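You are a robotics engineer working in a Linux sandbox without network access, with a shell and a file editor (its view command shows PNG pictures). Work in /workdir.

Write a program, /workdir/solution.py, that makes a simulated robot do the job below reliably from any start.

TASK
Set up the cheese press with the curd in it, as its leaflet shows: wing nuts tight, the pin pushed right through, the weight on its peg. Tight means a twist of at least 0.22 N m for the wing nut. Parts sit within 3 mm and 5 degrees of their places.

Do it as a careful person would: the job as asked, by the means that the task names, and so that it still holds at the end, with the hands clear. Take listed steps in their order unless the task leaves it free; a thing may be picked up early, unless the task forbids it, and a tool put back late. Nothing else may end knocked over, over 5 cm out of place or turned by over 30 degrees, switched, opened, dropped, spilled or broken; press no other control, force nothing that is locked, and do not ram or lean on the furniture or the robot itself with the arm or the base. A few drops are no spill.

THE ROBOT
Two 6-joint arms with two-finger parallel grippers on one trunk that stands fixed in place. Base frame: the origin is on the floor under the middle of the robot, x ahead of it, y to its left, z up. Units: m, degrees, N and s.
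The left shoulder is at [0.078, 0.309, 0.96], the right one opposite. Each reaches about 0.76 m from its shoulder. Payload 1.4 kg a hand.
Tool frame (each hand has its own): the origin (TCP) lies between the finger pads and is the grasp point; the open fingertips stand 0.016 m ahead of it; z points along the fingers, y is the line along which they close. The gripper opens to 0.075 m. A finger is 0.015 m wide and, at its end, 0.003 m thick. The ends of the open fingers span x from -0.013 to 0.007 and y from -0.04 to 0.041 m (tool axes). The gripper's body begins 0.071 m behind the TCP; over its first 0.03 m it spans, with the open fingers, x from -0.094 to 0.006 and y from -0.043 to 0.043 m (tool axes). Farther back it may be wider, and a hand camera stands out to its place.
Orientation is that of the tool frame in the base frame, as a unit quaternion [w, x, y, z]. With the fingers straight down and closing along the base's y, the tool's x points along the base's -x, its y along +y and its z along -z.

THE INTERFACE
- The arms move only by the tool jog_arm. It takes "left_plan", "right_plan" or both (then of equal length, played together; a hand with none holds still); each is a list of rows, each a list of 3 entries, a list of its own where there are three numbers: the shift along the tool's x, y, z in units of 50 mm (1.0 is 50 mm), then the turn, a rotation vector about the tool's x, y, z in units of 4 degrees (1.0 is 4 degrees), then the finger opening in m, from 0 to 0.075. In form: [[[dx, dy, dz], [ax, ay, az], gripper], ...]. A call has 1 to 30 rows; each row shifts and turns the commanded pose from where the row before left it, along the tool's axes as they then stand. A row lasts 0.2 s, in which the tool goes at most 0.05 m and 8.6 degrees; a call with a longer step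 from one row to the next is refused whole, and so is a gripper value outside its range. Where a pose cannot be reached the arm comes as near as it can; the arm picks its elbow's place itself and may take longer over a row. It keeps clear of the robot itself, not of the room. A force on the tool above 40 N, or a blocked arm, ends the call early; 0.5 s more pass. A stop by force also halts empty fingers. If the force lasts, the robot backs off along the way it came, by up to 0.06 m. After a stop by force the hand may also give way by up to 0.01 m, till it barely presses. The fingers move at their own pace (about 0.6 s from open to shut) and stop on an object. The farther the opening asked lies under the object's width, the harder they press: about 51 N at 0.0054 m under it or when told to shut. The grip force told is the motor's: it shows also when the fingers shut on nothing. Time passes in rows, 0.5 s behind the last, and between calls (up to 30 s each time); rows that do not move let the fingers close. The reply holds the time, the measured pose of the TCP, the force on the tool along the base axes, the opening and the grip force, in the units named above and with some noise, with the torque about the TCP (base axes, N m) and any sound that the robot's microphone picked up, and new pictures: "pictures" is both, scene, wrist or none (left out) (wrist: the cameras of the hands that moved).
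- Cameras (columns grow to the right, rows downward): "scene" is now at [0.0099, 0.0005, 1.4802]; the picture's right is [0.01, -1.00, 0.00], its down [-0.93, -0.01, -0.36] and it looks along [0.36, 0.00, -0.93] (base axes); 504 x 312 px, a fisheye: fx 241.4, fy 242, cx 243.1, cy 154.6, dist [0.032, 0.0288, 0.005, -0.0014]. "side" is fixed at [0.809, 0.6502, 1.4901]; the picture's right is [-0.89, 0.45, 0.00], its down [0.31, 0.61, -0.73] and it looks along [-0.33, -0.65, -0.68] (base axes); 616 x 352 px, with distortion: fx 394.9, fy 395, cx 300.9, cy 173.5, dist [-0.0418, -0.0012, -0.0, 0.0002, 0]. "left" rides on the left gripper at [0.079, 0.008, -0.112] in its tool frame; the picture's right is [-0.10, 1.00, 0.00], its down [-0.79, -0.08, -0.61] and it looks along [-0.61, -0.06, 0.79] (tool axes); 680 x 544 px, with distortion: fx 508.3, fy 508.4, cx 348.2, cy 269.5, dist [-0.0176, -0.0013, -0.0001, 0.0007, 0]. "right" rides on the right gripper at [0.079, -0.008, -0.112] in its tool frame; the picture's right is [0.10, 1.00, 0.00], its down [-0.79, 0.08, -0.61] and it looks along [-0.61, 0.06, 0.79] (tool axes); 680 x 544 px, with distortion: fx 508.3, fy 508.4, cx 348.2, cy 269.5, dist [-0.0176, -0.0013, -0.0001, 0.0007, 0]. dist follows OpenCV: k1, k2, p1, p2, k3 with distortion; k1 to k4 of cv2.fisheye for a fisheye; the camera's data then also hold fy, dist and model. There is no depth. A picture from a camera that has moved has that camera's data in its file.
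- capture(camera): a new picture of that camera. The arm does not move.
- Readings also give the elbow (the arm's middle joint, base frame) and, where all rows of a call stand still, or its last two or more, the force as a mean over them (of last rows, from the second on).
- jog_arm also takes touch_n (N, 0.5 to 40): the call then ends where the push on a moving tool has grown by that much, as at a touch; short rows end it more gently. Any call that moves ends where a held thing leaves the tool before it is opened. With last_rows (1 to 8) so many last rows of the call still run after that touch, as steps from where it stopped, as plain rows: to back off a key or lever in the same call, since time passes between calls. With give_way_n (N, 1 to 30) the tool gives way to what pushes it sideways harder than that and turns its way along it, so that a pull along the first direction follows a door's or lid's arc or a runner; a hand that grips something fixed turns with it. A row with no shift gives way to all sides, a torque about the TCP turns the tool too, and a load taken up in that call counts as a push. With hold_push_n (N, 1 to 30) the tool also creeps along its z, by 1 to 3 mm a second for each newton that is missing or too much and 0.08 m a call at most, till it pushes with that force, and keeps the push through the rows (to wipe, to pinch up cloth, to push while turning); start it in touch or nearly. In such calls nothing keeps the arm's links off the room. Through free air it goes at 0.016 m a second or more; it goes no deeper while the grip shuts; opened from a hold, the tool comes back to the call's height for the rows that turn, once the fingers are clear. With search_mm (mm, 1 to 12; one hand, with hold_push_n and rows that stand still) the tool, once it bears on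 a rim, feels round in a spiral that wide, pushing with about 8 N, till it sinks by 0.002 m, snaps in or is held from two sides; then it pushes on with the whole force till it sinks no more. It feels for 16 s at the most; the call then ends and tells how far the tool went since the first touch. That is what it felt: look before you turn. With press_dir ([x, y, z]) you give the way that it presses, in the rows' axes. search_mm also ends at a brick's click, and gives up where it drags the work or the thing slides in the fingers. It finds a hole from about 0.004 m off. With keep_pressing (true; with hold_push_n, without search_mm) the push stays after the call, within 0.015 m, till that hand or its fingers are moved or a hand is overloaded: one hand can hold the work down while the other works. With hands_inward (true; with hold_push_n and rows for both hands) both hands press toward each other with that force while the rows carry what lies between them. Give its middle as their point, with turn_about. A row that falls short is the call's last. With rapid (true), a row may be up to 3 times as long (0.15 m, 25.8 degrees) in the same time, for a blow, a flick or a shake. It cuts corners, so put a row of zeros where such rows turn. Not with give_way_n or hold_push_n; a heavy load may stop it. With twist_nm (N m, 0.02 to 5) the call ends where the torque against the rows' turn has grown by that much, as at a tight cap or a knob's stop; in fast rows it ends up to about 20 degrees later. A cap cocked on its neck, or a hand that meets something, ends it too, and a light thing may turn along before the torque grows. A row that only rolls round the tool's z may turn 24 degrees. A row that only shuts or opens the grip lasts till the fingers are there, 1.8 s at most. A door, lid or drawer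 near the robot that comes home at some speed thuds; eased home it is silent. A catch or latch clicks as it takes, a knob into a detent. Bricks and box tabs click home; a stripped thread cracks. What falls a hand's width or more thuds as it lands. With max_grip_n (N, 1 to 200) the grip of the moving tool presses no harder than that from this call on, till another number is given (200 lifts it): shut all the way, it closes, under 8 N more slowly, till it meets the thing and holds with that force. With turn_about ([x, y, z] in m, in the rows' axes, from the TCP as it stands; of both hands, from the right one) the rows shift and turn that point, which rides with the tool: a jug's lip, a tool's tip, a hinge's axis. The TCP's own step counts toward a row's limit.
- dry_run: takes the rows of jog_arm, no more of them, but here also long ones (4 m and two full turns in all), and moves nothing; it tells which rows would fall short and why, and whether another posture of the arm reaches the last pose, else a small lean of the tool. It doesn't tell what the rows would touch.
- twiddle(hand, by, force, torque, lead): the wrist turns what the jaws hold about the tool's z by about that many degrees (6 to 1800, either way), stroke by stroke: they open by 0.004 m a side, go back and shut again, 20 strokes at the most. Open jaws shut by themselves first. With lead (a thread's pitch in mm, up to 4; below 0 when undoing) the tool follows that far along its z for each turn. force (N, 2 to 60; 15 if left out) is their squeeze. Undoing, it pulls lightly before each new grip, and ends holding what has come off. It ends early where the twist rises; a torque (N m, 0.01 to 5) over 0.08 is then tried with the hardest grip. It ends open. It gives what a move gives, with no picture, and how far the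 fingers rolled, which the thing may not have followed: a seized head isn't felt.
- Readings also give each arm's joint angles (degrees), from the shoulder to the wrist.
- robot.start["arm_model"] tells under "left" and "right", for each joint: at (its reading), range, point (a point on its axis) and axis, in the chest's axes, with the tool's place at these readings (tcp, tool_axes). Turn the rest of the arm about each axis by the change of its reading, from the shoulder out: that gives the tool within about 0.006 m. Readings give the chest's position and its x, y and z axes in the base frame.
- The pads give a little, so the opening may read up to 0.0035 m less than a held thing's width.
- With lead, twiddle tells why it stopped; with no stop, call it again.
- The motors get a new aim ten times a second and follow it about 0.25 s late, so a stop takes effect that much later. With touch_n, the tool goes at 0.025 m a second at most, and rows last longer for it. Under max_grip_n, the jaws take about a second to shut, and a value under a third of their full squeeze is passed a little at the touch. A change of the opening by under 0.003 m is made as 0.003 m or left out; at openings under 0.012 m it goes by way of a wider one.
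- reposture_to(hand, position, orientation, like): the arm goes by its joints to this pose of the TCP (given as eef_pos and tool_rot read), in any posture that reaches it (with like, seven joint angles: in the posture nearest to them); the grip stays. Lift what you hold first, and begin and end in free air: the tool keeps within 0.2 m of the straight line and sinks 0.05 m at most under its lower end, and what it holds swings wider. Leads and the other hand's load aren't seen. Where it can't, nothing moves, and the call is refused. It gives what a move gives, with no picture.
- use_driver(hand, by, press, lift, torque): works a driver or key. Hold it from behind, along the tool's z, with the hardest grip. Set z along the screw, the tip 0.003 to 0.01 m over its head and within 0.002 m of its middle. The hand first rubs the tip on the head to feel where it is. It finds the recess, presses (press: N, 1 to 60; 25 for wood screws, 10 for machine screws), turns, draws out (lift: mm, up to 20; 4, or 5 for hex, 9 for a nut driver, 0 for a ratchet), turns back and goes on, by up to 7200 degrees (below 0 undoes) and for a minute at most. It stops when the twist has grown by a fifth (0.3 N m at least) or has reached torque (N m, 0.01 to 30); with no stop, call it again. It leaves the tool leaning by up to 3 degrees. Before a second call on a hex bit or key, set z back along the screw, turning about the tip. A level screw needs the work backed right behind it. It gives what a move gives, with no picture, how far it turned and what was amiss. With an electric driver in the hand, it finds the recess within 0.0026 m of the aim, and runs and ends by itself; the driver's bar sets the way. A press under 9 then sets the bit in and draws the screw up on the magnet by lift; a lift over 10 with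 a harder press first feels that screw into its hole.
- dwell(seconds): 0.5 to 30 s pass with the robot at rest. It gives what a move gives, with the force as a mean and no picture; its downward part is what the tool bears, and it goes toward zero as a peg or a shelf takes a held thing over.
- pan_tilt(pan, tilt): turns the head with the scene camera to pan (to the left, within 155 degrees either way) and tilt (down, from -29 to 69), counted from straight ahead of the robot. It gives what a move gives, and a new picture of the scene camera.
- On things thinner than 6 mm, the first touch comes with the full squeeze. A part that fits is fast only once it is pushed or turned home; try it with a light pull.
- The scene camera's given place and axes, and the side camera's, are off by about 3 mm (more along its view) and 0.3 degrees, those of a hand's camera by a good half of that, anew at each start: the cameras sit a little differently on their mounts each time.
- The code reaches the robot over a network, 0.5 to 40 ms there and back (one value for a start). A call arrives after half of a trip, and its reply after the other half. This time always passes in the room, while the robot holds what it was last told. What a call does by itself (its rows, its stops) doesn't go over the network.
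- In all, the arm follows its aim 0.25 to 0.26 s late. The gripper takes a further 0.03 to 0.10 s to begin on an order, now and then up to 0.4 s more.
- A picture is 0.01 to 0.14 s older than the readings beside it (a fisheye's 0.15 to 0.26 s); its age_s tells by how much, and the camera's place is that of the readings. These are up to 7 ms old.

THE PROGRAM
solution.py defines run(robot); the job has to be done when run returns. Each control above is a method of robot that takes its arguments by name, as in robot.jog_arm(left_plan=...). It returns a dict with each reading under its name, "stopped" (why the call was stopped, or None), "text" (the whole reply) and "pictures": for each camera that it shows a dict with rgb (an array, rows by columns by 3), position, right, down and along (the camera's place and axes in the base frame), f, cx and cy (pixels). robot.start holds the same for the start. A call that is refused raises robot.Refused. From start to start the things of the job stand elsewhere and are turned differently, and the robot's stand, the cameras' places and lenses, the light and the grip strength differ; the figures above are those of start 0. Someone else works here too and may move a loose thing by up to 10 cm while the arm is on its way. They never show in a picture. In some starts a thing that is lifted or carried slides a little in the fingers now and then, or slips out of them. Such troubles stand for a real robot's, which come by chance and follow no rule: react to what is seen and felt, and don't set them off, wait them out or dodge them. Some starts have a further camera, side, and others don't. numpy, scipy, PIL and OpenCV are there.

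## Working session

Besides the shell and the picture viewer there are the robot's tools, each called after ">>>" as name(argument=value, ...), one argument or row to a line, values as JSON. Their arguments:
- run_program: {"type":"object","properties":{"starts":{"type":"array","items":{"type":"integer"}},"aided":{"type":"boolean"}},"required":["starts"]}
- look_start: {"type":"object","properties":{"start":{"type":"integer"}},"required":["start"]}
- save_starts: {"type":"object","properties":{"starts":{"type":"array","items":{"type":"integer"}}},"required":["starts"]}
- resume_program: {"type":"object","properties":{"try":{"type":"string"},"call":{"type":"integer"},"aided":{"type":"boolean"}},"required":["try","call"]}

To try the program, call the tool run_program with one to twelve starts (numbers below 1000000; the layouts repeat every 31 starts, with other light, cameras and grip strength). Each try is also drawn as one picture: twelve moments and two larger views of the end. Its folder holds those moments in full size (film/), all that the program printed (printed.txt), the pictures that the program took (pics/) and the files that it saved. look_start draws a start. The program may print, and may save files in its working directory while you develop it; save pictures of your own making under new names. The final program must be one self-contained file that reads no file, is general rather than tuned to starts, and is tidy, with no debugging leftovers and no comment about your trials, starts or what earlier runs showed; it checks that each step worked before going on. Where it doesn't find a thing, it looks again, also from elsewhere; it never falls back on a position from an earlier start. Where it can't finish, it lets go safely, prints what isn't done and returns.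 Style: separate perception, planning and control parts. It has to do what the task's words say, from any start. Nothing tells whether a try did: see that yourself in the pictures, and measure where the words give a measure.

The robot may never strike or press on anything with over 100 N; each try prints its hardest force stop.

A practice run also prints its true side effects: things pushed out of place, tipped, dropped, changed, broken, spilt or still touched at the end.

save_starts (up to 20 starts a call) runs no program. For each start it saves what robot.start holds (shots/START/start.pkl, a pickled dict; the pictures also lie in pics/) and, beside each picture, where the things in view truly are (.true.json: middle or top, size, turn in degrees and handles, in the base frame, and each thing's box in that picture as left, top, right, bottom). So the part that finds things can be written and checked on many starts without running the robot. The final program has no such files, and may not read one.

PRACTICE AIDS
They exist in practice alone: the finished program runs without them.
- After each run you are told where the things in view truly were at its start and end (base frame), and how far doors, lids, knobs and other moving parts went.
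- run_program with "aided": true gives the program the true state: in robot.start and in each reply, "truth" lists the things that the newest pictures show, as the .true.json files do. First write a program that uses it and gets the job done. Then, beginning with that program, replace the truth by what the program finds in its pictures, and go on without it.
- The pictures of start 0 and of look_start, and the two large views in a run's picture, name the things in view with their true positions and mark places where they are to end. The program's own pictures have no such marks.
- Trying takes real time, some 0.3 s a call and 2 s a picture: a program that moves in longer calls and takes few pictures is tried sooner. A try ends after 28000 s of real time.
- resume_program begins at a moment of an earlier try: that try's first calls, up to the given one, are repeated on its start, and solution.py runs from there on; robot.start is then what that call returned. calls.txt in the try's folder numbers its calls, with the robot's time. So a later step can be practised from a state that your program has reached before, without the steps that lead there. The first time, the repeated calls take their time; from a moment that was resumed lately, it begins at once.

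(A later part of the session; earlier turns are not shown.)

```bash
cd /workdir && cat src/24_search*
```

```text
def climb(score, spread, rng, rounds=7, count=80):
    """The best step near nought, by drawing steps from a cloud that follows the better ones."""
    mean, cloud = np.zeros(len(spread)), np.diag(np.square(spread))
    for _ in range(rounds):
        steps = mean + rng.normal(size=(count, len(mean))) @ np.linalg.cholesky(cloud).T
        steps[0] = mean
        best = steps[np.argsort(-score(steps, mean))[:count // 8]]
        cloud, mean = 0.35 * cloud + 0.65 * (best - mean).T @ (best - mean) / len(best), best.mean(axis=0)
    return mean


def at_most(rows, count):
    """Every so many of the rows, and for how many each stands."""
    picked = np.linspace(0, len(rows) - 1, min(count, len(rows))).astype(int)
    return rows[picked], len(rows) / max(len(picked), 1)


def likeness(stuff):
    """How much each label speaks for a stuff."""
    akin = {"pale": {"brass": 0.2, "wood": -0.5}, "brass": {"pale": 0, "dark": 0, "red": -0.3},
            "red": {"dark": -0.2}, "grey": {"dark": -0.2}, "green": {"dark": 0}}.get(stuff, {})
    return np.float32([1 if other == stuff else akin.get(other, -0.8) for other in TINTS] + [0, 0])


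class Sheet:
    """What is not yet explained in a view: its pixels' stuffs and the run of its edges."""

    def __init__(self, view, wood, floor=None):
        self.view, self.labels = view, view.labels(wood)
        if floor is not None:
            inside = np.zeros(self.labels.shape, np.uint8)
            inside.ravel()[view.lens.index(carry(inverse(view.pose()), floor))] = 1
            inside[[0, -1]] = inside[:, [0, -1]] = 0
            self.labels[cv2.morphologyEx(inside, cv2.MORPH_CLOSE, np.ones((25, 25), np.uint8)) == 0] = UNKNOWN
        slopes = view.slopes.astype(np.float32)
        runs = slopes[..., 1:] / (slopes[..., :1] + 0.03 ** 2) * (self.labels != UNKNOWN)[..., None]
        self.runs = (127 * cv2.GaussianBlur(runs, (0, 0), 1.3)).astype(np.int8)

    def explain(self, thing):
        """Blots a thing out; what may lie on a flat one is kept."""
        covered = self.view.covered([(thing.shape, thing.pose(self.view.postures))], 2)
        if thing.kind in FLAT:
            shares = np.bincount(self.labels[covered], minlength=UNKNOWN + 1)
            covered &= ((shares > 0.12 * shares[:UNKNOWN].sum()) | (likeness(thing.shape.stuff) >= 0))[self.labels]
        self.runs[covered], self.labels[covered] = 0, UNKNOWN

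    def colour_score(self, shape, poses, count=100):
        """Pixels for and against the shape's stuff under it, for poses in the camera's axes; and their sum."""
        eye = inverse(poses[0])[:3, 3]
        shown = np.sum((eye - shape.tinted[:, 0]) * shape.tinted[:, 1], axis=1) > 0
        if shape.shiny:
            shown &= spin(self.view.pose() @ poses[0], shape.tinted[:, 1])[:, 2] > 0.2
        skin, share = at_most(shape.tinted[shown], count)
        points = carry(poses, skin[:, 0])
        areas = np.maximum(-np.sum(points * spin(poses, skin[:, 1]), axis=-1), 0) / np.maximum(points[..., 2], 0.05) ** 3
        areas *= share * (1.5 * shape.step * self.view.lens.focal[0]) ** 2
        labels = self.labels.ravel()[self.view.lens.index(points)]
        return np.sum(areas * likeness(shape.stuff)[labels], axis=1), np.sum(areas[0] * (labels[0] != UNKNOWN))

    def scores(self, shape, poses, count=120):
        """The same with its edges as well; its stuff just outside of its rim speaks against it."""
        line, lens = Outline(shape, np.eye(4), inverse(poses[0])[:3, 3]), self.view.lens
        rows, share = at_most(np.c_[line.points, line.tangents, line.out, line.trust], count)
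        along = np.subtract(*lens.project(carry(poses[0], np.array([rows[:, :3] + rows[:, 3:6] * shape.step,
                                                                    rows[:, :3]])))) @ [1, 1j]
        weights = 6 * share * rows[:, 9] * np.abs(along)
        across = -np.exp(2j * np.angle(along))
        index = lens.index(carry(poses, rows[:, :3]))
        runs, known = self.runs.reshape(-1, 2)[index], self.labels.ravel()[index] != UNKNOWN
        fits = ((runs[..., 0] * across.real + runs[..., 1] * across.imag) / 127 - 0.1) * known
        colour, area = self.colour_score(shape, poses)
        outside = (rows[:, :3] + 0.005 * rows[:, 6:9])[norm(rows[:, 6:9]) > 0]
        eye = np.broadcast_to(inverse(poses[0])[:3, 3], outside.shape)
        outside = outside[~shape.crossed(eye, 2 * (outside - eye), 0.003)]
        spilt = self.labels.ravel()[lens.index(carry(poses, outside))] == STUFFS.index(shape.stuff)
        colour = colour - 0.7 * area * spilt.sum(axis=1) / (len(outside) + 1)
        for point, stuff in shape.marks:
            spots = self.labels.ravel()[lens.index(carry(poses, point + grid(*[both(1.5 * MM)] * 2, [0])))]
            colour += area / len(shape.marks) * np.mean((spots == STUFFS.index(stuff)) - 0.3 * (spots < UNKNOWN), 1)
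        return colour + fits @ weights, area + 0.5 * weights @ known[0]


FREE, LEVEL = spread_of(4, 8), spread_of([5, 5, 0.05], [0.02, 0.02, 5])


class Search:
    """Finds things on the table by their colours and edges in a set of views."""

    CELL = 0.006
    LEVELS = np.array([0.005, 0.014, 0.023, 0.031, 0.041, 0.054, 0.075])

    def __init__(self, scene, sheets, cells):
        self.scene, self.sheets = scene, sheets
        self.low, self.cells = cells.min(axis=0) - 0.16, cells
        self.size = tuple(np.round((cells.max(axis=0) + 0.16 - self.low) / self.CELL).astype(int) + 1)
        self.ground = scene.ground(cells)
        voxels = np.dstack([np.repeat(cells[:, None], len(self.LEVELS), 1), self.ground[:, None] + self.LEVELS])
        self.pixels = [s.view.lens.index(carry(inverse(s.view.pose()), voxels)) for s in sheets]

    def slots(self, places):
        return tuple(np.moveaxis(np.round((places - self.low) / self.CELL).astype(int), -1, 0))

    def evidence(self, stuff):
        """For each cell and level, how well the views agree that this stuff is there."""
        labels = np.array([sheet.labels.ravel()[pixels] for sheet, pixels in zip(self.sheets, self.pixels)])
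        volume = np.zeros(self.size + (len(self.LEVELS),), np.float32)
        volume[self.slots(self.cells)] = likeness(stuff)[labels].sum(axis=0) / (np.sum(labels != UNKNOWN, axis=0) + 1)
        return volume

    def guesses(self, kind):
        """Resting poses that fill the evidence and leave little of it round them; some for each rest."""
        shape, poses = SHAPES[kind], []
        volume = self.evidence(shape.stuff)
        strength = cv2.blur(volume.max(axis=2), (2, 2))[self.slots(self.cells)]
        seeds = np.argsort(-strength)[:2500]
        seeds = seeds[strength[seeds] >= min(0.3 * strength.max(), strength.max())]
        for number, down in enumerate(RESTS[kind]):
            rest, found = resting(kind, down), []
            patterns = [(np.maximum(volume, -0.2), *self.pattern(shape, rest))]
            if kind == "base":
                studs = np.c_[STUDS * MM, np.full(4, 0.031)]
                patterns.append((cv2.dilate(self.evidence("red"), np.ones((2, 2))), studs, np.full(4, 0.25)))
            upright = kind in ROUND and not down[0]
            for yaw in [0] if upright else spaced(0, 2 * np.pi, min(0.5, 0.008 / shape.reach + 0.02)):
                scores = sum(self.gather(filled, seeds, spin(turn(Z * yaw), probes)) @ weights
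                             for filled, probes, weights in patterns)
                found += [(scores[i], seeds[i], yaw) for i in np.argsort(-scores)[:60 if upright else 8]]
            kept = []
            for _, cell, yaw in sorted(found, reverse=True)[:400]:
                pose = shift([*self.cells[cell], self.ground[cell]]) @ turn(Z * yaw) @ rest
                near = [other for other in kept if norm(carry(other, shape.middle) - carry(pose, shape.middle)) < 0.025]
                if len(kept) < (3 if number else 6) and len(near) < 2 and all(unlike(kind, pose, o) for o in near):
                    kept.append(pose)
            poses += kept
        return poses

    def pattern(self, shape, rest):
        """Places inside a resting shape and round it, and how much the evidence at each counts."""
        span = spaced(*both(shape.reach + 0.008), max(0.004, shape.reach / 12))
        probes = grid(span, span, self.LEVELS)
        local = carry(inverse(rest), probes)
        gaps = np.min([s.distance(local) for s in shape.solids if s.stuff == shape.stuff], axis=0)
        if shape.shiny:
            gaps[shape.distance(carry(inverse(rest), probes + 0.014 * Z)) < 0] = 1
        inner, outer = (at_most(probes[pick], 60)[0]
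                        for pick in (gaps < MM, (shape.distance(local) > 0.005) & (gaps < 0.012)))
        return np.vstack([inner, outer]), np.repeat([1 / len(inner), -0.6 / len(outer)], [len(inner), len(outer)])

    def gather(self, volume, seeds, probes):
        offsets = np.round(probes[:, :2] / self.CELL).astype(int)
        rows, columns = (at[:, None] + by for at, by in zip(self.slots(self.cells[seeds]), offsets.T))
        levels = np.searchsorted(self.LEVELS, probes[:, 2] - MM)
        return volume[rows.clip(0, self.size[0] - 1), columns.clip(0, self.size[1] - 1), levels]

    def best_sheets(self, shape, pose, count):
        areas = [s.colour_score(shape, (inverse(s.view.pose()) @ pose)[None], 30)[1] for s in self.sheets]
        return [self.sheets[i] for i in np.argsort(areas)[::-1][:count] if areas[i] > 0]

    def score(self, shape, poses, sheets):
        """How well each pose fits, and what a perfect fit of the first would give."""
        scores, full = np.zeros(len(poses)), 1
        for sheet in sheets:
            part, most = sheet.scores(shape, inverse(sheet.view.pose()) @ poses)
            scores, full = scores + part, full + most
        return scores, full

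    def polish(self, kind, pose, rounds):
        shape = SHAPES[kind]
        sheets, middle = self.best_sheets(shape, pose, 5), carry(pose, shape.middle)
        swing, flat = min(16, 0.65 / shape.reach), 0.001 if kind in FLAT else 1
        stretch = pose[:3, :3] * (1 + 9 * np.ptp(shape.bounds, axis=0)) @ pose[:3, :3].T

        def moved(steps):
            turns = steps[..., 3:] - (kind in ROUND) * (steps[..., 3:] @ pose[:3, 2])[..., None] * pose[:3, 2]
            return shift(steps[..., :3] @ stretch) @ turn(turns, middle) @ pose

        spread = spread_of([3, 3, 3 * flat], [swing * flat, swing * flat, swing])
        return moved(climb(lambda steps, _: self.score(shape, moved(steps), sheets)[0], spread, self.scene.rng, rounds))

    def likelihood(self, kind, pose):
        """Parts mostly stand upright, and none floats."""
        corners = carry(pose, SHAPES[kind].corners)
        gap = np.min(corners[:, 2] - self.scene.ground(corners[:, :2]))
        upright = -spin(pose @ symmetries(kind), RESTS[kind][0])[:, 2].min()
        posture = np.interp(upright, [-0.8, -0.4, 0.4, 0.8], [0.7, 0.88, 0.88, 1])
        return posture * np.interp(abs(gap), [0.004, 0.015], [1, 0.6])

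    def laid_flat(self, kind, pose):
        """The same place, but in the nearest rest on what is under it."""
        shape = SHAPES[kind]
        downs = np.vstack([spin(pose @ symmetries(kind), unit(down)) for down in RESTS[kind]])
        middle = carry(pose, shape.middle)
        level = turn(align(downs[np.argmin(downs[:, 2])], -Z), middle) @ pose
        corners = carry(level, shape.corners)
        return shift(Z * (self.scene.ground(middle[None, :2])[0] - corners[:, 2].min())) @ level

    def rough_fit(self, kind, pose):
        (score,), full = self.score(SHAPES[kind], pose[None], self.sheets)
        return score / (full + 500) * self.likelihood(kind, pose)

    def fitted(self, kind, pose, spread):
        """A thing fitted to the edges near a pose, and how well it fits, from nought to about one."""
        thing = Thing(kind, pose, spread)
        views = [sheet.view for sheet in self.best_sheets(thing.shape, pose, 6)]
        adjust(views, [thing], [thing.error], reaches=(6, 3))
        edges = support(matches_of(views, [thing], self.scene.things, 3)) * self.likelihood(kind, thing.pose())
        return thing, 0.7 * edges + 0.3 * self.rough_fit(kind, thing.pose())

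    def best_of(self, kind, poses):
        found = [(None, 0)]
        for pose in poses:
            if kind not in FLAT:
                found.append(self.fitted(kind, pose, FREE))
            thing, fit = self.fitted(kind, pose if kind in FLAT else self.laid_flat(kind, pose), LEVEL)
            found.append((thing, fit + 0.02))
        return max(found, key=lambda entry: entry[1])

    def find(self, kind):
        """The best fitting thing of a kind, and how well it fits."""
        guesses = sorted(self.guesses(kind), key=lambda pose: -self.rough_fit(kind, pose))[:10]
        poses = sorted((self.polish(kind, pose, 3) for pose in guesses), key=lambda pose: -self.rough_fit(kind, pose))
        best = self.best_of(kind, [self.polish(kind, pose, 5) for pose in poses[:4]])
        if best[0]:
            axes = {"nut": [X, -X], "base": [Z], "bridge": [Z], "lever": [X, Y, Z]}.get(kind, [X])
            axes = [] if kind in EITHER_END + ("board", "holder") else axes
            middle = SHAPES[kind].solids[0].corners.mean(axis=0)
            others = [best[0].pose() @ turn(axis * (90 if kind == "nut" else 180) * DEG, middle) for axis in axes]
            best = max(best, self.best_of(kind, others), key=lambda entry: entry[1])
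        return best


def unlike(kind, first, second):
    """Whether two poses of a part are more than a small step apart."""
    shape = SHAPES[kind]
    axes = [2] if kind in ROUND or kind == "pin" else [0, 2]
    cosines = np.sum(first[:3, axes] * second[:3, axes], axis=0)
    if kind in EITHER_END + ("board", "holder", "nut"):
        cosines[0] = abs(cosines[0])
    return norm(carry(first, shape.middle) - carry(second, shape.middle)) > 0.016 or cosines.min() < np.cos(35 * DEG)


def calibrate(limb, sheets, boards, rng):
    """Sets an arm's joint offsets so that the boards lie on the green of its pictures."""
    def score(steps, _):
        total = -200 * np.sum(np.square(steps / limb.offsets.spread), axis=1)
        for sheet in sheets:
            tools = shift(-steps @ limb.drift.T) @ limb.chain.tool(sheet.view.postures[limb.hand].joints() + steps)
            for board in boards:
                total += sheet.colour_score(board.shape, inverse(tools @ limb.camera.local()) @ board.pose(), 400)[0]
        return total

    limb.offsets.value = limb.offsets.value + climb(score, limb.offsets.spread, rng, 11, 120)


class Table:
    """The table top's edges, and the two leaflets that lean at its back; taken as wide until they are seen."""

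    WIDTH = 1.2

    def __init__(self):
        self.near, self.left, self.right = 0.1, 0.8, -0.53
        self.leaflets = [shift([0.62, y, TABLE_TOP]) for y in both(0.23)]

    def learn(self, sheet, rng):
        self.sheet, self.rng = sheet, rng
        self.blue = np.log(sheet.view.rgb[..., 2].astype(np.float32) + 8).ravel()
        self.blue[np.isin(sheet.labels, [STUFFS.index("green"), UNKNOWN]).ravel()] = np.nan
        xs = spaced(0.15, 0.45, 0.004)[::-1]
        labels = sheet.labels.ravel()[self.index(grid(xs, spaced(-0.35, 0.35, 0.01), [TABLE_TOP]))]
        floor = np.isin(labels, [STUFFS.index("red"), STUFFS.index("dark")]).reshape(len(xs), -1).mean(axis=1)
        self.near = xs[np.argmax(np.cumsum(0.35 - floor))] + 0.01
        sides = grid(spaced(self.near + 0.04, 0.8, 0.01), [0], [TABLE_TOP])
        lefts = spaced(0.35, 0.8, 0.003)[:, None, None]
        steps = self.step(sides + Y * lefts, Y) + self.step(sides + Y * (lefts - self.WIDTH), -Y)
        self.left = lefts[np.argmax(steps), 0, 0]
        self.right = self.left - self.WIDTH
        self.leaflets = [self.leaflet(side) for side in (1, -1)]

    def index(self, points):
        return self.sheet.view.lens.index(carry(inverse(self.sheet.view.pose()), points))

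    def step(self, points, way):
        """How much paler it is beyond the points than before them, as paper and walls are against wood."""
        rises = [self.blue[self.index(points + way * gap)] - self.blue[self.index(points - way * gap)]
                 for gap in (0.004, 0.008, 0.016)]
        return np.nan_to_num(np.clip(rises, -0.3, 0.8)).sum(axis=(0, -1))

    def leaflet(self, side):
        """The pose of the middle of a leaflet's foot."""
        foot = grid([0], spaced(*both(0.22), 0.012), [0])

        def poses(places):
            return pose_of(rotation(Z * places[..., 2:]), places * [1, 1, 0] + Z * TABLE_TOP)

        def fit(places):
            return self.step(carry(poses(places), foot), X)

        middle = (self.left + self.right) / 2
        places = grid(spaced(0.58, 0.9, 0.008), middle + side * spaced(0.12, 0.42, 0.03), spaced(*both(0.3), 0.05))
        best = places[np.argmax(fit(places))]
        return poses(best + climb(lambda steps, _: fit(best + steps), [0.004, 0.02, 0.03], self.rng))
```

```bash
cd /workdir && cat src/50_space* 
```

```text
# ======================================================================================
# Planning
# ======================================================================================

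class Space:
    """The room as one arm has to keep clear of it.

    The table and the things that are seen from close by may be come nearer to: gaps to them count
    threefold. The other arm may be given further postures that it is going to take.
    """

    FAR = 0.04

    def __init__(self, scene, hand, postures, without=(), close=(), later=()):
        self.scene, self.limb, self.nearer = scene, postures[hand].limb, 3 if close else 1
        self.chain = self.limb.chain
        other = postures[other_than(hand)]
        joints = np.array([other.joints(), *later])
        self.other_balls = other.limb.chain.balls(joints)[0].reshape(-1, 3)
        self.bodies = [(*body, 1) for tool in other.limb.chain.tool(joints) for body in hand_bodies(tool, other.gap)]
        self.bodies += [(t.shape, t.pose(postures), self.nearer if t in close or t.kind in FLAT else 1)
                        for t in scene.things if t.parent != hand and t not in without]

    def distance(self, points):
        """How far the points are from everything, up to FAR."""
        flat = points.reshape(-1, 3)
        gaps = np.minimum(self.scene.room_distance(flat, self.nearer), self.FAR)
        low, high = flat.min(axis=0) - self.FAR, flat.max(axis=0) + self.FAR
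        for shape, pose, factor in self.bodies:
            corners, far = carry(pose, shape.corners), self.FAR / factor
            first, last = corners.min(axis=0), corners.max(axis=0)
            if np.all(first < high) and np.all(last > low):
                near = np.flatnonzero(np.all((flat > first - far) & (flat < last + far), axis=1))
                gaps[near] = np.minimum(gaps[near], factor * shape.distance(carry(inverse(pose), flat[near])))
        return gaps.reshape(points.shape[:-1])

    def arm_room(self, joints):
        """Room round the forearm and wrist; the other arm is given a wide berth."""
        centres, radii = self.chain.balls(joints)
        tools = self.chain.tool(joints)
        outer = np.concatenate([centres, carry(tools, np.array([[0, 0, 0], [-0.05, 0, -0.08], [0.07, 0, -0.11]]))], -2)
        apart = norm(outer[..., None, :] - self.other_balls).min(axis=(-1, -2)) - 0.11
        beside = np.min(self.scene.room_distance(centres) - radii, axis=-1)
        return np.minimum(apart, beside)

    def rod_room(self, tools):
        """Room between the palm and the rods, which are thin enough to pass between its probes."""
        rods = grid(RODS, [0], np.linspace(DECK, ROD_TOP - 4, 12)) * MM
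        return np.min([factor * (PALM.distance(carry(inverse(tools) @ pose, rods)).min(axis=-1) - 0.004)
                       for shape, pose, factor in self.bodies if shape is SHAPES["base"]] + [np.ones(len(tools))], 0)

    def room(self, joints, probes):
        """The least gap at each posture; probes are points of the hand and its load in the tool frame."""
        gaps = [np.zeros(0)]
        for batch in np.array_split(joints, 1 + len(joints) * len(probes) // 60000) if len(joints) else ():
            tools = self.chain.tool(batch)
            gaps.append(np.min([self.distance(carry(tools, probes)).min(axis=-1), self.rod_room(tools),
                                self.arm_room(batch)], axis=0))
        return np.concatenate(gaps)

    def sweep(self, first, last):
        """Postures about a centimetre apart on the straight line between two."""
        travel = np.abs(last - first) @ [0.5, 0.5, 0.4, 0.25, 0.2, 0.13]
        return np.linspace(first, last, int(travel / 0.015) + 2)

    def route(self, first, last, probes, margin=0.018):
        """Postures to pass on a free way between two, or None."""
        ends = self.chain.tool(np.array([first, last]))
        spare = self.room(np.array([first, last]), probes) - 2 * MM

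        def free(stops):
            path = np.vstack([self.sweep(a, b) for a, b in zip(stops, stops[1:])])
            tools = self.chain.tool(path)
            away = norm(tools[:, None, :3, 3] - ends[:, :3, 3])
            return np.all(self.room(path, probes) > np.minimum(margin, np.min(spare + 0.2 * away, axis=1)))

        def raised(joints, tool):
            """The posture itself, and ones with the hand higher up and drawn in."""
            inward = unit((self.chain.foot - tool[:3, 3]) * [1, 1, 0])
            moves = [shift(Z * up + inward * back) @ turn(np.cross(Z, inward) * swing * DEG, tool[:3, 3]) @ tool
                     for up, back, swing in ((0.05, 0, 0), (0.1, 0.03, 0), (0.1, 0, 20), (0.17, 0.06, 15),
                                             (0.24, 0.08, 30))]
            higher = self.chain.solve(np.array(moves))
            return [[]] + [[q] for q in higher[self.chain.spare(higher) > 2 * DEG]]

        ways = [[first, *up, *down, last] for up in raised(first, ends[0]) for down in raised(last, ends[1])]
        ways.sort(key=lambda stops: sum(len(self.sweep(a, b)) for a, b in zip(stops, stops[1:])))
        hubs = [np.r_[q[0], np.array([15, 75, 55, 90]) * DEG, q[5]] for q in (first, last)]
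        ways += [[first, *up, *hubs, *down, last]
                 for up in raised(first, ends[0])[:3] for down in raised(last, ends[1])[:3]]
        return next((stops[1:] for stops in ways if free(stops)), None)


def hand_probes(gap, load=None):
    """Points on the hand, and on the thing that it holds, in the tool frame."""
    (palm, _), *fingers = hand_bodies(np.eye(4), gap)
    points = [thinned(palm.sparse, 0.022)] + [carry(pose, shape.sparse) for shape, pose in fingers]
    points += [carry(pose, shape.edges[shape.edges[:, 0, 2] > -0.015, 0]) for shape, pose in fingers]
    return np.vstack(points + ([carry(load.local(), load.shape.sparse)] if load else []))


def effort(first, last):
    return np.abs(last - first) @ [1, 1, 1, 0.7, 0.7, 0.5]


def aimed_postures(limb, targets, distances, rng):
    """Reachable postures whose hand camera looks at the targets from these distances."""
    count, chain = len(targets), limb.chain
    bearing = np.arctan2(*(targets - chain.foot)[:, 1::-1].T)
    yaw, pitch, lean = rng.uniform([-110, -30, -35], [110, 45, 35], (count, 3)).T * DEG
    axes = tool_axes(bearing + yaw, pitch, lean)
    mount = limb.camera.local()
    rays = unit(rng.uniform([-0.15, -0.4, 1], [0.15, -0.1, 1], (count, 3)))
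    offsets = mount[:3, 3] + distances[:, None] * spin(mount, rays)
    joints = chain.solve(pose_of(axes, targets - (axes @ offsets[..., None])[..., 0]))
    radius = norm((chain.tool(np.nan_to_num(joints))[:, :3, 3] - chain.foot)[:, :2])
    return joints[(chain.spare(joints) > 7 * DEG) & (radius > 0.25) & (np.abs(joints[:, 0]) < 75 * DEG)]


def sight(limb, lens, joints, points):
    """How well the open hand's camera shows each point from each posture, 0 to 1, and from where."""
    tools = limb.chain.tool(joints)
    cameras = tools @ limb.camera.local()
    local = carry(inverse(cameras), points)
    pixels = lens.project(local)
    mask = lens.covered([(shape, inverse(limb.camera.local()) @ pose)
                         for shape, pose in hand_bodies(np.eye(4), WIDE_OPEN)], 12)
    shown = lens.shows(pixels, 25) & (sample(mask, pixels, cv2.INTER_NEAREST) == 0)
    return shown * np.minimum(1, (0.33 / norm(local)) ** 2), unit(cameras[:, None, :3, 3] - points)


def survey_postures(space, lens, cells, start, count, rng):
    """Postures whose pictures together show the cells, from more than one side."""
    targets = cells[rng.integers(len(cells), size=4000)]
    joints = aimed_postures(space.limb, targets, rng.uniform(0.3, 0.48, len(targets)), rng)[:500]
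    joints = joints[space.room(joints, hand_probes(WIDE_OPEN)) > 0.025]
    quality, ways = sight(space.limb, lens, joints, cells)
    quality = quality * np.clip(1.5 * ways[..., 2], 0, 1)
    chosen, want = [], np.ones(quality.shape)
    for _ in range(count):
        best = np.argmax(np.sum(quality * want, axis=1))
        alike = np.exp(-(angle_between(ways, ways[best]) / (20 * DEG)) ** 2)
        want *= 1 - np.sqrt(quality[best]) * (0.6 + 0.35 * alike)
        chosen.append(joints[best])
    ordered = [start]
    while chosen:
        ordered.append(chosen.pop(int(np.argmin(effort(ordered[-1], np.array(chosen))))))
    return ordered[1:]



def viewpoints(space, lens, points, screens, eyes, rng, distances=(0.22, 0.33)):
    """Postures that show the points past the screens, the best first; they look across the eyes' way."""
    middle, count = points.mean(axis=0), 4000
    joints = aimed_postures(space.limb, np.tile(middle, (count, 1)), rng.uniform(*distances, count), rng)
    joints = joints[space.arm_room(joints) > 0.03][:500]
    if not len(joints):
        return joints
    quality, ways = sight(space.limb, lens, joints, points)
    places = (space.chain.tool(joints) @ space.limb.camera.local())[:, :3, 3]
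    merit = np.clip(4 * ways[:, 0, 2], 0, 1) / norm(places - middle) ** 0.7
    for eye in eyes:
        merit *= np.minimum(np.sin(angle_between(places - middle, eye - middle)), 0.93) + 0.05
    best = np.argsort(-merit * quality.mean(axis=1))[:300]
    best = best[space.room(joints[best], hand_probes(WIDE_OPEN)) > 0.03][:50]
    shown = [np.mean(quality[i] * in_sight(points, places[i], screens, 2 * MM)) for i in best]
    return joints[best[np.argsort(-merit[best] * np.square(shown))]]
```

```bash
cd /workdir && cat src/52_moves* 
```

```text
class Pinch:
    """A way to take a part, in millimetres: where, along which line the fingers close, how wide it
    is there, and how far the fingertips pass that place. The hand may come from any side of that
    line. A skewed pinch comes turned about the part's length, and rolls the part straight."""

    def __init__(self, point, closing, width, bite, cost=0, margin=9, skew=0, exact=True):
        self.point, self.width, self.cost, self.exact = np.array(point) * MM, width * MM, cost, exact
        self.opening = min(WIDE_OPEN, (width + 2 * margin) * MM)
        self.closing = unit(closing)
        first = unit(np.cross(closing, X if abs(closing[2]) else Z))
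        ways = rotation(self.closing * np.arange(0, 360, 15)[:, None] * DEG) @ first
        axes = np.array([np.c_[np.cross(y, z), y, z] for y in both(self.closing) for z in ways])
        self.holds = pose_of(axes, self.point + axes[..., 2] * (bite * MM - FINGERTIP))
        self.takes = turn(X * skew * DEG, self.point) @ self.holds


def skewed(point, closing, width, bite):
    return [Pinch(point, closing, width, bite, 3 + abs(skew) / 10, 9, skew, False) for skew in (-38, -20, 20, 38)]


PINCHES = {
    "base": [Pinch((0, 0, z), Y, 8, 13, z / 12, 12) for z in (60, 80, 95, 110)],
    "dish": [Pinch((48.7, 0, 13), X, 3, 6, margin=6)],
    "mould": [Pinch((0, 0, 38), Y, 67, 10), Pinch((31.7, 0, 44), X, 4, 8, 4)],
    "curd": [Pinch((0, 0, 32), Y, 54, 5), Pinch((0, 0, 20), Y, 54, 8, 4, exact=False)],
    "follower": [Pinch((0, 0, 21), Y, 28, 6), Pinch((0, 0, 7), Y, 58, 4, 4, 7, exact=False)],
    "pillar": [Pinch((0, 0, 72), Y, 26, 9), Pinch((0, 0, 55), Y, 26, 8, 1, 6)],
    "bridge": [Pinch((x, 0, 10), Y, 38, 6, abs(x + 5) / 30) for x in (-45, -5, 25)]
    + [Pinch((PIVOT[0], 0, 48), Y, 31, 10, 1), Pinch((10, 0, 8), Z, 16, 8, 2, exact=False)]
    + [Pinch((PIVOT[0], y, 48), X, 22, 8, 2) for y in both(11.5)],
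    "nut": [Pinch((0, 0, 7), rotation(Z * yaw * DEG) @ Y, 17, 4.5, abs(yaw) / 20) for yaw in (-25, 0, 25)]
    + [Pinch((0, 0, 13), X, 37, 5, 4, exact=False), Pinch((0, 0, 5.5), Z, 11, 5, 3, 6, exact=False)],
    "plunger": [Pinch((0, 0, 51), Y, 22, 6.5), Pinch((0, 0, 51), Y, 22, 5, 1.5, 5)],
    "lever": [Pinch((x, 0, 13), Y, 14, 8, abs(x - 10) / 40) for x in (-30, 10, 50)]
    + [Pinch((x, 0, 11), Z, 22, 4.5, 2, exact=False) for x in (-40, 0, 40)]
    + [Pinch((LEVER_PEG, 0, 31), X, 8, 6, 4, exact=False)]
    + skewed((0, 0, 14), Y, 14, 5) + skewed((0, 0, 11), Z, 22, 2),
    "pin": [Pinch((0, 0, 10), Y, 16, 5.5), Pinch((0, 0, 10), X, 18.6, 5.5, 0.5)],
    "weight": [Pinch((0, 0, 16), Y, 44, 9), Pinch((0, 0, 16), Y, 44, 8, 1.5, 5)],
}
SQUEEZE = {"base": 20, "mould": 13, "curd": 3.5, "weight": 45}
BURDEN = {"weight": 3.2, "curd": 0.9, "dish": 1, "bridge": 1, "mould": 0.6, "lever": 0.5}
BACK = 0.045


class Seat:
    """Where a part belongs on another, in millimetres. It enters its fit this deep before it sits,
    coming from the way; a drop is the height from which it may be let go."""

    def __init__(self, kind, host, place, depth, foci=((0, 0, 0),), way=Z, drops=(0,)):
        self.kind, self.host, self.way, self.depth = kind, host, way, depth * MM
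        self.pose = pose_of(rotation(align(Z, way)), np.array(place) * MM)
        self.foci, self.drops = np.array(foci) * MM, np.array(drops) * MM
        self.turns = symmetries("dish" if kind in ROUND + ("nut", "pin") else kind)
        self.thing = None


def seats():
    """The leaflet's steps in their order."""
    bridge = DECK + 92
    return [Seat("dish", "base", (PRESS_AXIS, 0, DECK), 7),
            Seat("mould", "dish", (0, 0, 4), 4),
            Seat("curd", "mould", (0, 0, 3), 49, drops=(22, 26, 30)),
            Seat("follower", "mould", (0, 0, 43), 9),
            *[Seat("pillar", "base", (x, 0, DECK), ROD_TOP - DECK) for x in RODS],
            Seat("bridge", "base", (PRESS_AXIS, 0, bridge), ROD_TOP - bridge, [(x, 0, 0) for x in both(ROD_SPAN)]),
            *[Seat("nut", "base", (x, 0, bridge + 16), ROD_TOP - bridge - 16) for x in RODS],
            Seat("plunger", "bridge", (0, 0, -19), 35),
            Seat("lever", "bridge", (PIVOT[0] - LEVER_HOLE[0], 0, PIVOT[1] - LEVER_HOLE[1]), 22, [(LEVER_HOLE[0], 0, 0)]),
            Seat("pin", "bridge", (PIVOT[0], -15.5, PIVOT[1]), 37, [(0, 0, -37)], way=-Y),
            Seat("weight", "lever", (LEVER_PEG, 0, 22), 16)]


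def tool_costs(space, stations, gap):
    """How awkward each run of tool poses is; infinite where it is out of reach or blocked.

    The first two poses of a run are checked for room, with the fingers this far apart.
    """
    costs = np.full(stations.shape[:-3], np.inf)
    index = np.nonzero(stations[..., 0, 2, 2] < 0.15)
    joints = space.chain.solve(stations[index])
    spare = space.chain.spare(joints).min(axis=1)
    radius = norm((stations[index][:, 0, :3, 3] - space.chain.foot)[:, :2])
    keep = (spare > 3 * DEG) & (radius > 0.2) & (np.abs(joints[:, 0, 0]) < 85 * DEG)
    index, joints, spare = tuple(i[keep] for i in index), joints[keep], spare[keep]
    room = space.room(joints[:, 0], hand_probes(gap))
    room[room > 3 * MM] = np.minimum(room[room > 3 * MM], space.room(joints[room > 3 * MM, 1], hand_probes(gap)))
    tilt = angle_between(stations[index][:, 0, :3, 2], -Z)
    costs[index] = (np.interp(spare / DEG, [3, 10, 25], [4, 1, 0]) + (tilt / (50 * DEG)) ** 2
                    + ((joints[:, 0, 4] - 90 * DEG) / (45 * DEG)) ** 2 + (joints[:, 0, 5] / (140 * DEG)) ** 2
                    + np.where(room > 3 * MM, np.interp(room / MM, [3, 7, 15], [5, 2, 0]), np.inf))
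    return costs


def pick_costs(space, poses, takes, opening):
    """A table by take and by pose of the part."""
    tools = poses @ takes[:, None]
    return tool_costs(space, np.stack([tools, tools @ shift(-Z * BACK), shift(Z * BACK) @ tools], axis=2), opening)


def place_costs(space, goals, holds, width, stroke):
    """A table by hold and by goal; the part comes in over the stroke."""
    tools = goals @ holds[:, None]
    stations = np.stack([tools, shift(stroke) @ tools, tools @ shift(-Z * 0.035)], axis=2)
    return tool_costs(space, stations, min(WIDE_OPEN, width + 0.01))


class Goal:
    """The poses in which a part may be put down, what each costs, and the stroke that leads there."""

    def __init__(self, poses, stroke, costs=0, exact=False):
        self.poses, self.stroke, self.costs, self.exact = poses, stroke, costs, exact

    def table(self, space, holds, width):
        return place_costs(space, self.poses, holds, width, self.stroke) + self.costs


def goal_of(seat, host_pose):
    way = spin(host_pose, seat.way)
    poses = shift(way * seat.drops[:, None])[:, None] @ host_pose @ seat.pose @ seat.turns
    return Goal(poses.reshape(-1, 4, 4), way * (seat.depth + 0.015 - seat.drops[0]),
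                np.repeat(seat.drops / 0.008, len(seat.turns)), exact=True)


class Docking:
    """A held part on its way into its seat; its lift is how far it still has to go."""

    def __init__(self, space, thing, host, seat, width):
        self.thing, self.host, self.seat = thing, host, seat
        goal = goal_of(seat, host.pose())
        costs = goal.table(space, inverse(thing.local())[None], width)[0]
        if costs.min() == np.inf:
            raise Trouble(f"the {thing.kind} does not reach its place as it is held")
        drop, turned = divmod(np.argmin(costs), len(seat.turns))
        self.home, self.drop, self.eyes = seat.pose @ seat.turns[turned], seat.drops[drop], [thing.parent]

    def way(self):
        """The direction out of the seat."""
        return spin(self.host.pose(), self.seat.way)

    def pose(self, lift):
        return self.host.pose() @ shift(self.seat.way * lift) @ self.home

    def tool(self, lift):
        return self.pose(lift) @ inverse(self.thing.local())

    def errors(self, postures):
        """The part's lift, how far it is off to the side, and its tilt."""
        pose = inverse(self.host.pose()) @ self.thing.pose(postures)
        offsets = carry(pose, self.seat.foci) - carry(self.home, self.seat.foci)
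        lifts = offsets @ self.seat.way
        return lifts.mean(), norm(offsets - np.outer(lifts, self.seat.way)).max(), angle_between(pose[:3, 2], self.home[:3, 2])

    def settle(self, postures):
        """The part is let go: it stays where it is held, but straight and down on its seat."""
        offset = carry(inverse(self.host.pose()) @ self.thing.pose(postures), self.seat.foci).mean(axis=0)
        offset -= carry(self.home, self.seat.foci).mean(axis=0)
        offset -= self.seat.way * (offset @ self.seat.way)
        self.thing.assume(shift(offset) @ self.home, spread_of(0.7, 0.7), self.host)

    def sights(self, others):
        """Places just off the part and off the others, where they are about to meet."""
        bodies = [[(self.thing.shape, self.pose(self.seat.depth))], [(t.shape, t.pose()) for t in others]]
        found = []
        for own, facing in (bodies, bodies[::-1]):
            points = np.vstack([carry(pose, shape.skin[:, 0] + 0.003 * shape.skin[:, 1]) for shape, pose in own])
            foci = carry(self.pose(self.seat.depth), self.seat.foci)
            gaps = np.min([shape.distance(carry(inverse(pose), points)) for shape, pose in facing], axis=0)
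            found.append(points[np.argsort(gaps + 0.3 * norm(points[:, None] - foci).min(axis=1))[:80:2]])
        return np.vstack(found)


class Take:
    """A hand's pinch on a part: the tool's pose in the part's axes as it comes, and as it holds."""

    def __init__(self, cost, hand=None, pinch=None, take=None, hold=None):
        self.cost, self.hand, self.pinch, self.take, self.hold = cost, hand, pinch, take, hold

    def attach(self, thing, tool, gap):
        """The fingers have shut on the part: they centre it, turn it to their pads, and squash the curd."""
        pose = inverse(tool) @ thing.pose()
        pose = turn(align(spin(pose @ self.hold, Y), Y), carry(pose, self.take[:3, 3])) @ pose
        pose = shift(-Y * carry(pose, self.hold[:3, 3])[1]) @ pose
        if thing.kind == "curd":
            pose = pose @ turn(align(Y, self.hold[:3, 1]))
        thing.assume(pose, spread_of([2.5, 1, 2.5], [1.5, 5, 2]), self.hand, inverse(pose)[:3, 3])
        thing.shape = squashed_curd(gap + 0.002) if thing.kind == "curd" else thing.shape


class Mover:
    """Chooses the hand and the pinch that bring a part to a goal, by way of the table if need be."""

    def __init__(self, scene, postures, thing):
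        self.scene, self.postures, self.thing, self.kind = scene, postures, thing, thing.kind
        self.turns, self.placings = symmetries(thing.kind), {}

    def placing(self, hand, pinch, goal):
        """The cost of the best way to the goal for each hold."""
        if (hand, pinch, goal) not in self.placings:
            space = Space(self.scene, hand, self.postures, [self.thing], self.scene.press())
            costs = goal.table(space, pinch.holds, pinch.width).min(axis=1)
            if self.kind == "nut" and goal.exact:
                costs += np.where(pinch.holds[:, 2, 2] < -0.95, 8 * abs(1 + pinch.holds[:, 2, 2]) ** 0.5, np.inf)
            self.placings[hand, pinch, goal] = costs
        return self.placings[hand, pinch, goal]

    def take(self, pose, goal, hands=HANDS):
        """The best take of the part at a pose that brings it to the goal."""
        best, stand_in = Take(np.inf), Thing(self.kind, pose, FREE)
        for hand in hands:
            space = Space(self.scene, hand, self.postures, [self.thing], [stand_in])
            space.bodies.append((stand_in.shape, pose, space.nearer))
            if norm((stand_in.middle() - space.chain.foot)[:2]) > 0.72 + stand_in.shape.reach:
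                continue
            for pinch in PINCHES[self.kind]:
                if pinch.cost >= best.cost or goal.exact and not pinch.exact:
                    continue
                placing = pinch.cost + self.placing(hand, pinch, goal)
                worth = np.flatnonzero(placing < best.cost)
                costs = pick_costs(space, pose @ self.turns, pinch.takes[worth], pinch.opening) + placing[worth, None]
                if costs.size and costs.min() < best.cost:
                    row, column = np.unravel_index(np.argmin(costs), costs.shape)
                    best = Take(costs.min(), hand, pinch, *(self.turns[column] @ tools[worth[row]]
                                                            for tools in (pinch.takes, pinch.holds)))
        return best

    def stages(self, count, keep_clear=()):
        """Goals on free and level places, within easy reach."""
        scene, shape, rng = self.scene, self.thing.shape, self.scene.rng
        space, found = Space(scene, "left", self.postures, [self.thing, *scene.all("board")]), []
        space.bodies += [(*body, 1) for body in keep_clear]
        rests = [resting(self.kind, down) for down in RESTS[self.kind][:1 + (self.kind in ("plunger", "pillar"))]]
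        for place in rng.permutation(scene.cells(0.02)):
            reach = min(norm(place - limb.chain.foot[:2]) for limb in scene.limbs.values())
            pose = shift([*place, scene.ground(place[None])[0]]) @ turn(Z * rng.uniform(0, 2 * np.pi))
            pose = pose @ rests[rng.integers(len(rests))]
            points = carry(pose, shape.sparse)
            rim = (points[:, None, :2] + grid(*[both(0.012)] * 2)).reshape(-1, 2)
            if 0.27 < reach < 0.47 and rim[:, 0].min() > scene.table.near + 0.03 and np.ptp(scene.ground(rim)) == 0:
                points[:, 2] = np.maximum(points[:, 2], TABLE_TOP + 0.03)
                if space.distance(points).min() > 0.029 and scene.ground(rim)[0] < TABLE_TOP + 0.02:
                    found.append(Goal(pose @ self.turns[::3 if self.kind in ROUND else 1], Z * 0.03))
            if len(found) == count:
                break
        return found

    def plan(self, goal):
        """The first take, and the stage to which it goes if it cannot go straight to the goal."""
        pose = self.thing.pose()
        best, cost = (self.take(pose, goal), None), np.inf
        if best[0].cost < 11:
            return best
        cost = best[0].cost
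        for number, stage in enumerate(self.stages(40)):
            if number > 8 and cost < 25:
                break
            first = self.take(pose, stage)
            total = first.cost + 3 + (min(self.take(stage.poses[0], goal).cost, 40) if first.cost < cost else 0)
            if total < cost:
                best, cost = (first, stage), total
        if not best[0].hand:
            raise Trouble(f"no hand can take the {self.kind}")
        return best


def rod_tops(base):
    return carry(base, np.array([(x, 0, ROD_TOP) for x in RODS]) * MM)


class Drag:
    """Pulls at a rod that bring the base to where the hands can turn the nuts."""

    GYRATION = 0.13

    def __init__(self, scene, base):
        self.scene, self.base = scene, base
        rim = base.shape.edges[:, 0]
        self.rim = thinned(rim[rim[:, 2] < MM], 0.015) + Z * 0.006
        self.feet = np.array([limb.chain.foot[:2] for limb in scene.limbs.values()])

    def costs(self, poses):
        """How poorly the base stands at each pose: its rods out of reach, its weight near the edge."""
        reach = norm(rod_tops(poses)[..., None, :2] - self.feet).min(axis=-1)
        loads = carry(poses, np.array([(0, 0, 0), (0.06, 0, 0), (PRESS_AXIS * MM - 0.02, 0, 0)]))[..., 0].min(axis=-1)
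        return (np.sum(np.maximum(reach - 0.42, 0) ** 2, axis=-1) / 0.03 ** 2
                + (np.maximum(self.scene.table.near + 0.06 - loads, 0) / 0.012) ** 2)

    def gaps(self, poses, things):
        points = carry(poses, self.rim)
        gaps = [t.shape.distance(carry(inverse(t.pose()), points + Z * up)) for t in things for up in (0, 0.014)]
        return np.min(gaps + [self.scene.room_distance(points + Z * 0.03)], axis=(0, -1))

    def pulls(self, pose, things):
        """For both rods and many directions: rod, shift and the base's pose after each step of the pull."""
        rods, angles = grid(np.array(RODS) * MM, np.arange(0, 360, 12) * DEG).T
        ways, poses = np.c_[np.cos(angles), np.sin(angles), 0 * rods], np.tile(pose, (len(rods), 1, 1))
        least, step, found = min(0.008, self.gaps(pose, things) - 0.5 * MM), 0.01, []
        for count in range(1, 25):
            arms = np.cross(Z, poses[:, :3, 0] * rods[:, None])
            swing = np.sum(arms * ways, axis=1) * step / (self.GYRATION ** 2 + rods ** 2)
            poses = shift(ways * step - arms * swing[:, None]) @ turn(Z * swing[:, None], poses[:, :3, 3]) @ poses
            free = (self.gaps(poses, things) > least) & (poses[:, 0, 3] > self.scene.table.near + 0.04)
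            rods, ways, poses = rods[free], ways[free], poses[free]
            found += [(rod, way * step * count, after) for rod, way, after in zip(rods, ways, poses) if count > 1]
            if not free.any():
                break
        return found

    def grasp(self, postures, rod, way, after):
        """The best take of a rod for a pull."""
        best, about = Take(np.inf), shift(X * rod) @ symmetries("dish")
        for hand, pinch in itertools.product(HANDS, PINCHES["base"]):
            spaces = [Space(self.scene, hand, postures, without, [self.base]) for without in ([], [self.base])]
            spaces[1].bodies.append((self.base.shape, after, spaces[1].nearer))
            costs = pinch.cost + pick_costs(spaces[0], self.base.pose() @ about, pinch.takes, pinch.opening)
            rows, columns = np.nonzero(costs < min(best.cost, 30))
            takes = about[columns] @ pinch.takes[rows]
            costs = costs[rows, columns] + pick_costs(spaces[1], (shift(way) @ self.base.pose())[None], takes,
                                                      pinch.opening)[:, 0]
            if costs.size and costs.min() < best.cost:
                best = Take(costs.min(), hand, pinch, *[takes[np.argmin(costs)]] * 2)
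        return best

    def plan(self, things):
        """Pulls worth making, the best first, looking one pull ahead."""
        now, pulls = self.costs(self.base.pose()), self.pulls(self.base.pose(), things)
        if now < 1 or not pulls:
            return []
        costs = self.costs(np.array([after for *_, after in pulls])) + [3 * norm(way) for _, way, _ in pulls]
        if costs.min() > 1.5:
            for i in {*np.argsort(costs)[:6], *self.scene.rng.permutation(len(pulls))[:14]}:
                ahead = [after for *_, after in self.pulls(pulls[i][2], things)] + [pulls[i][2]]
                costs[i] = min(costs[i], self.costs(np.array(ahead)).min() + 1 + 0.02 * costs[i])
        return [pulls[i] for i in np.argsort(costs)[:30] if costs[i] < now - 0.5]
```

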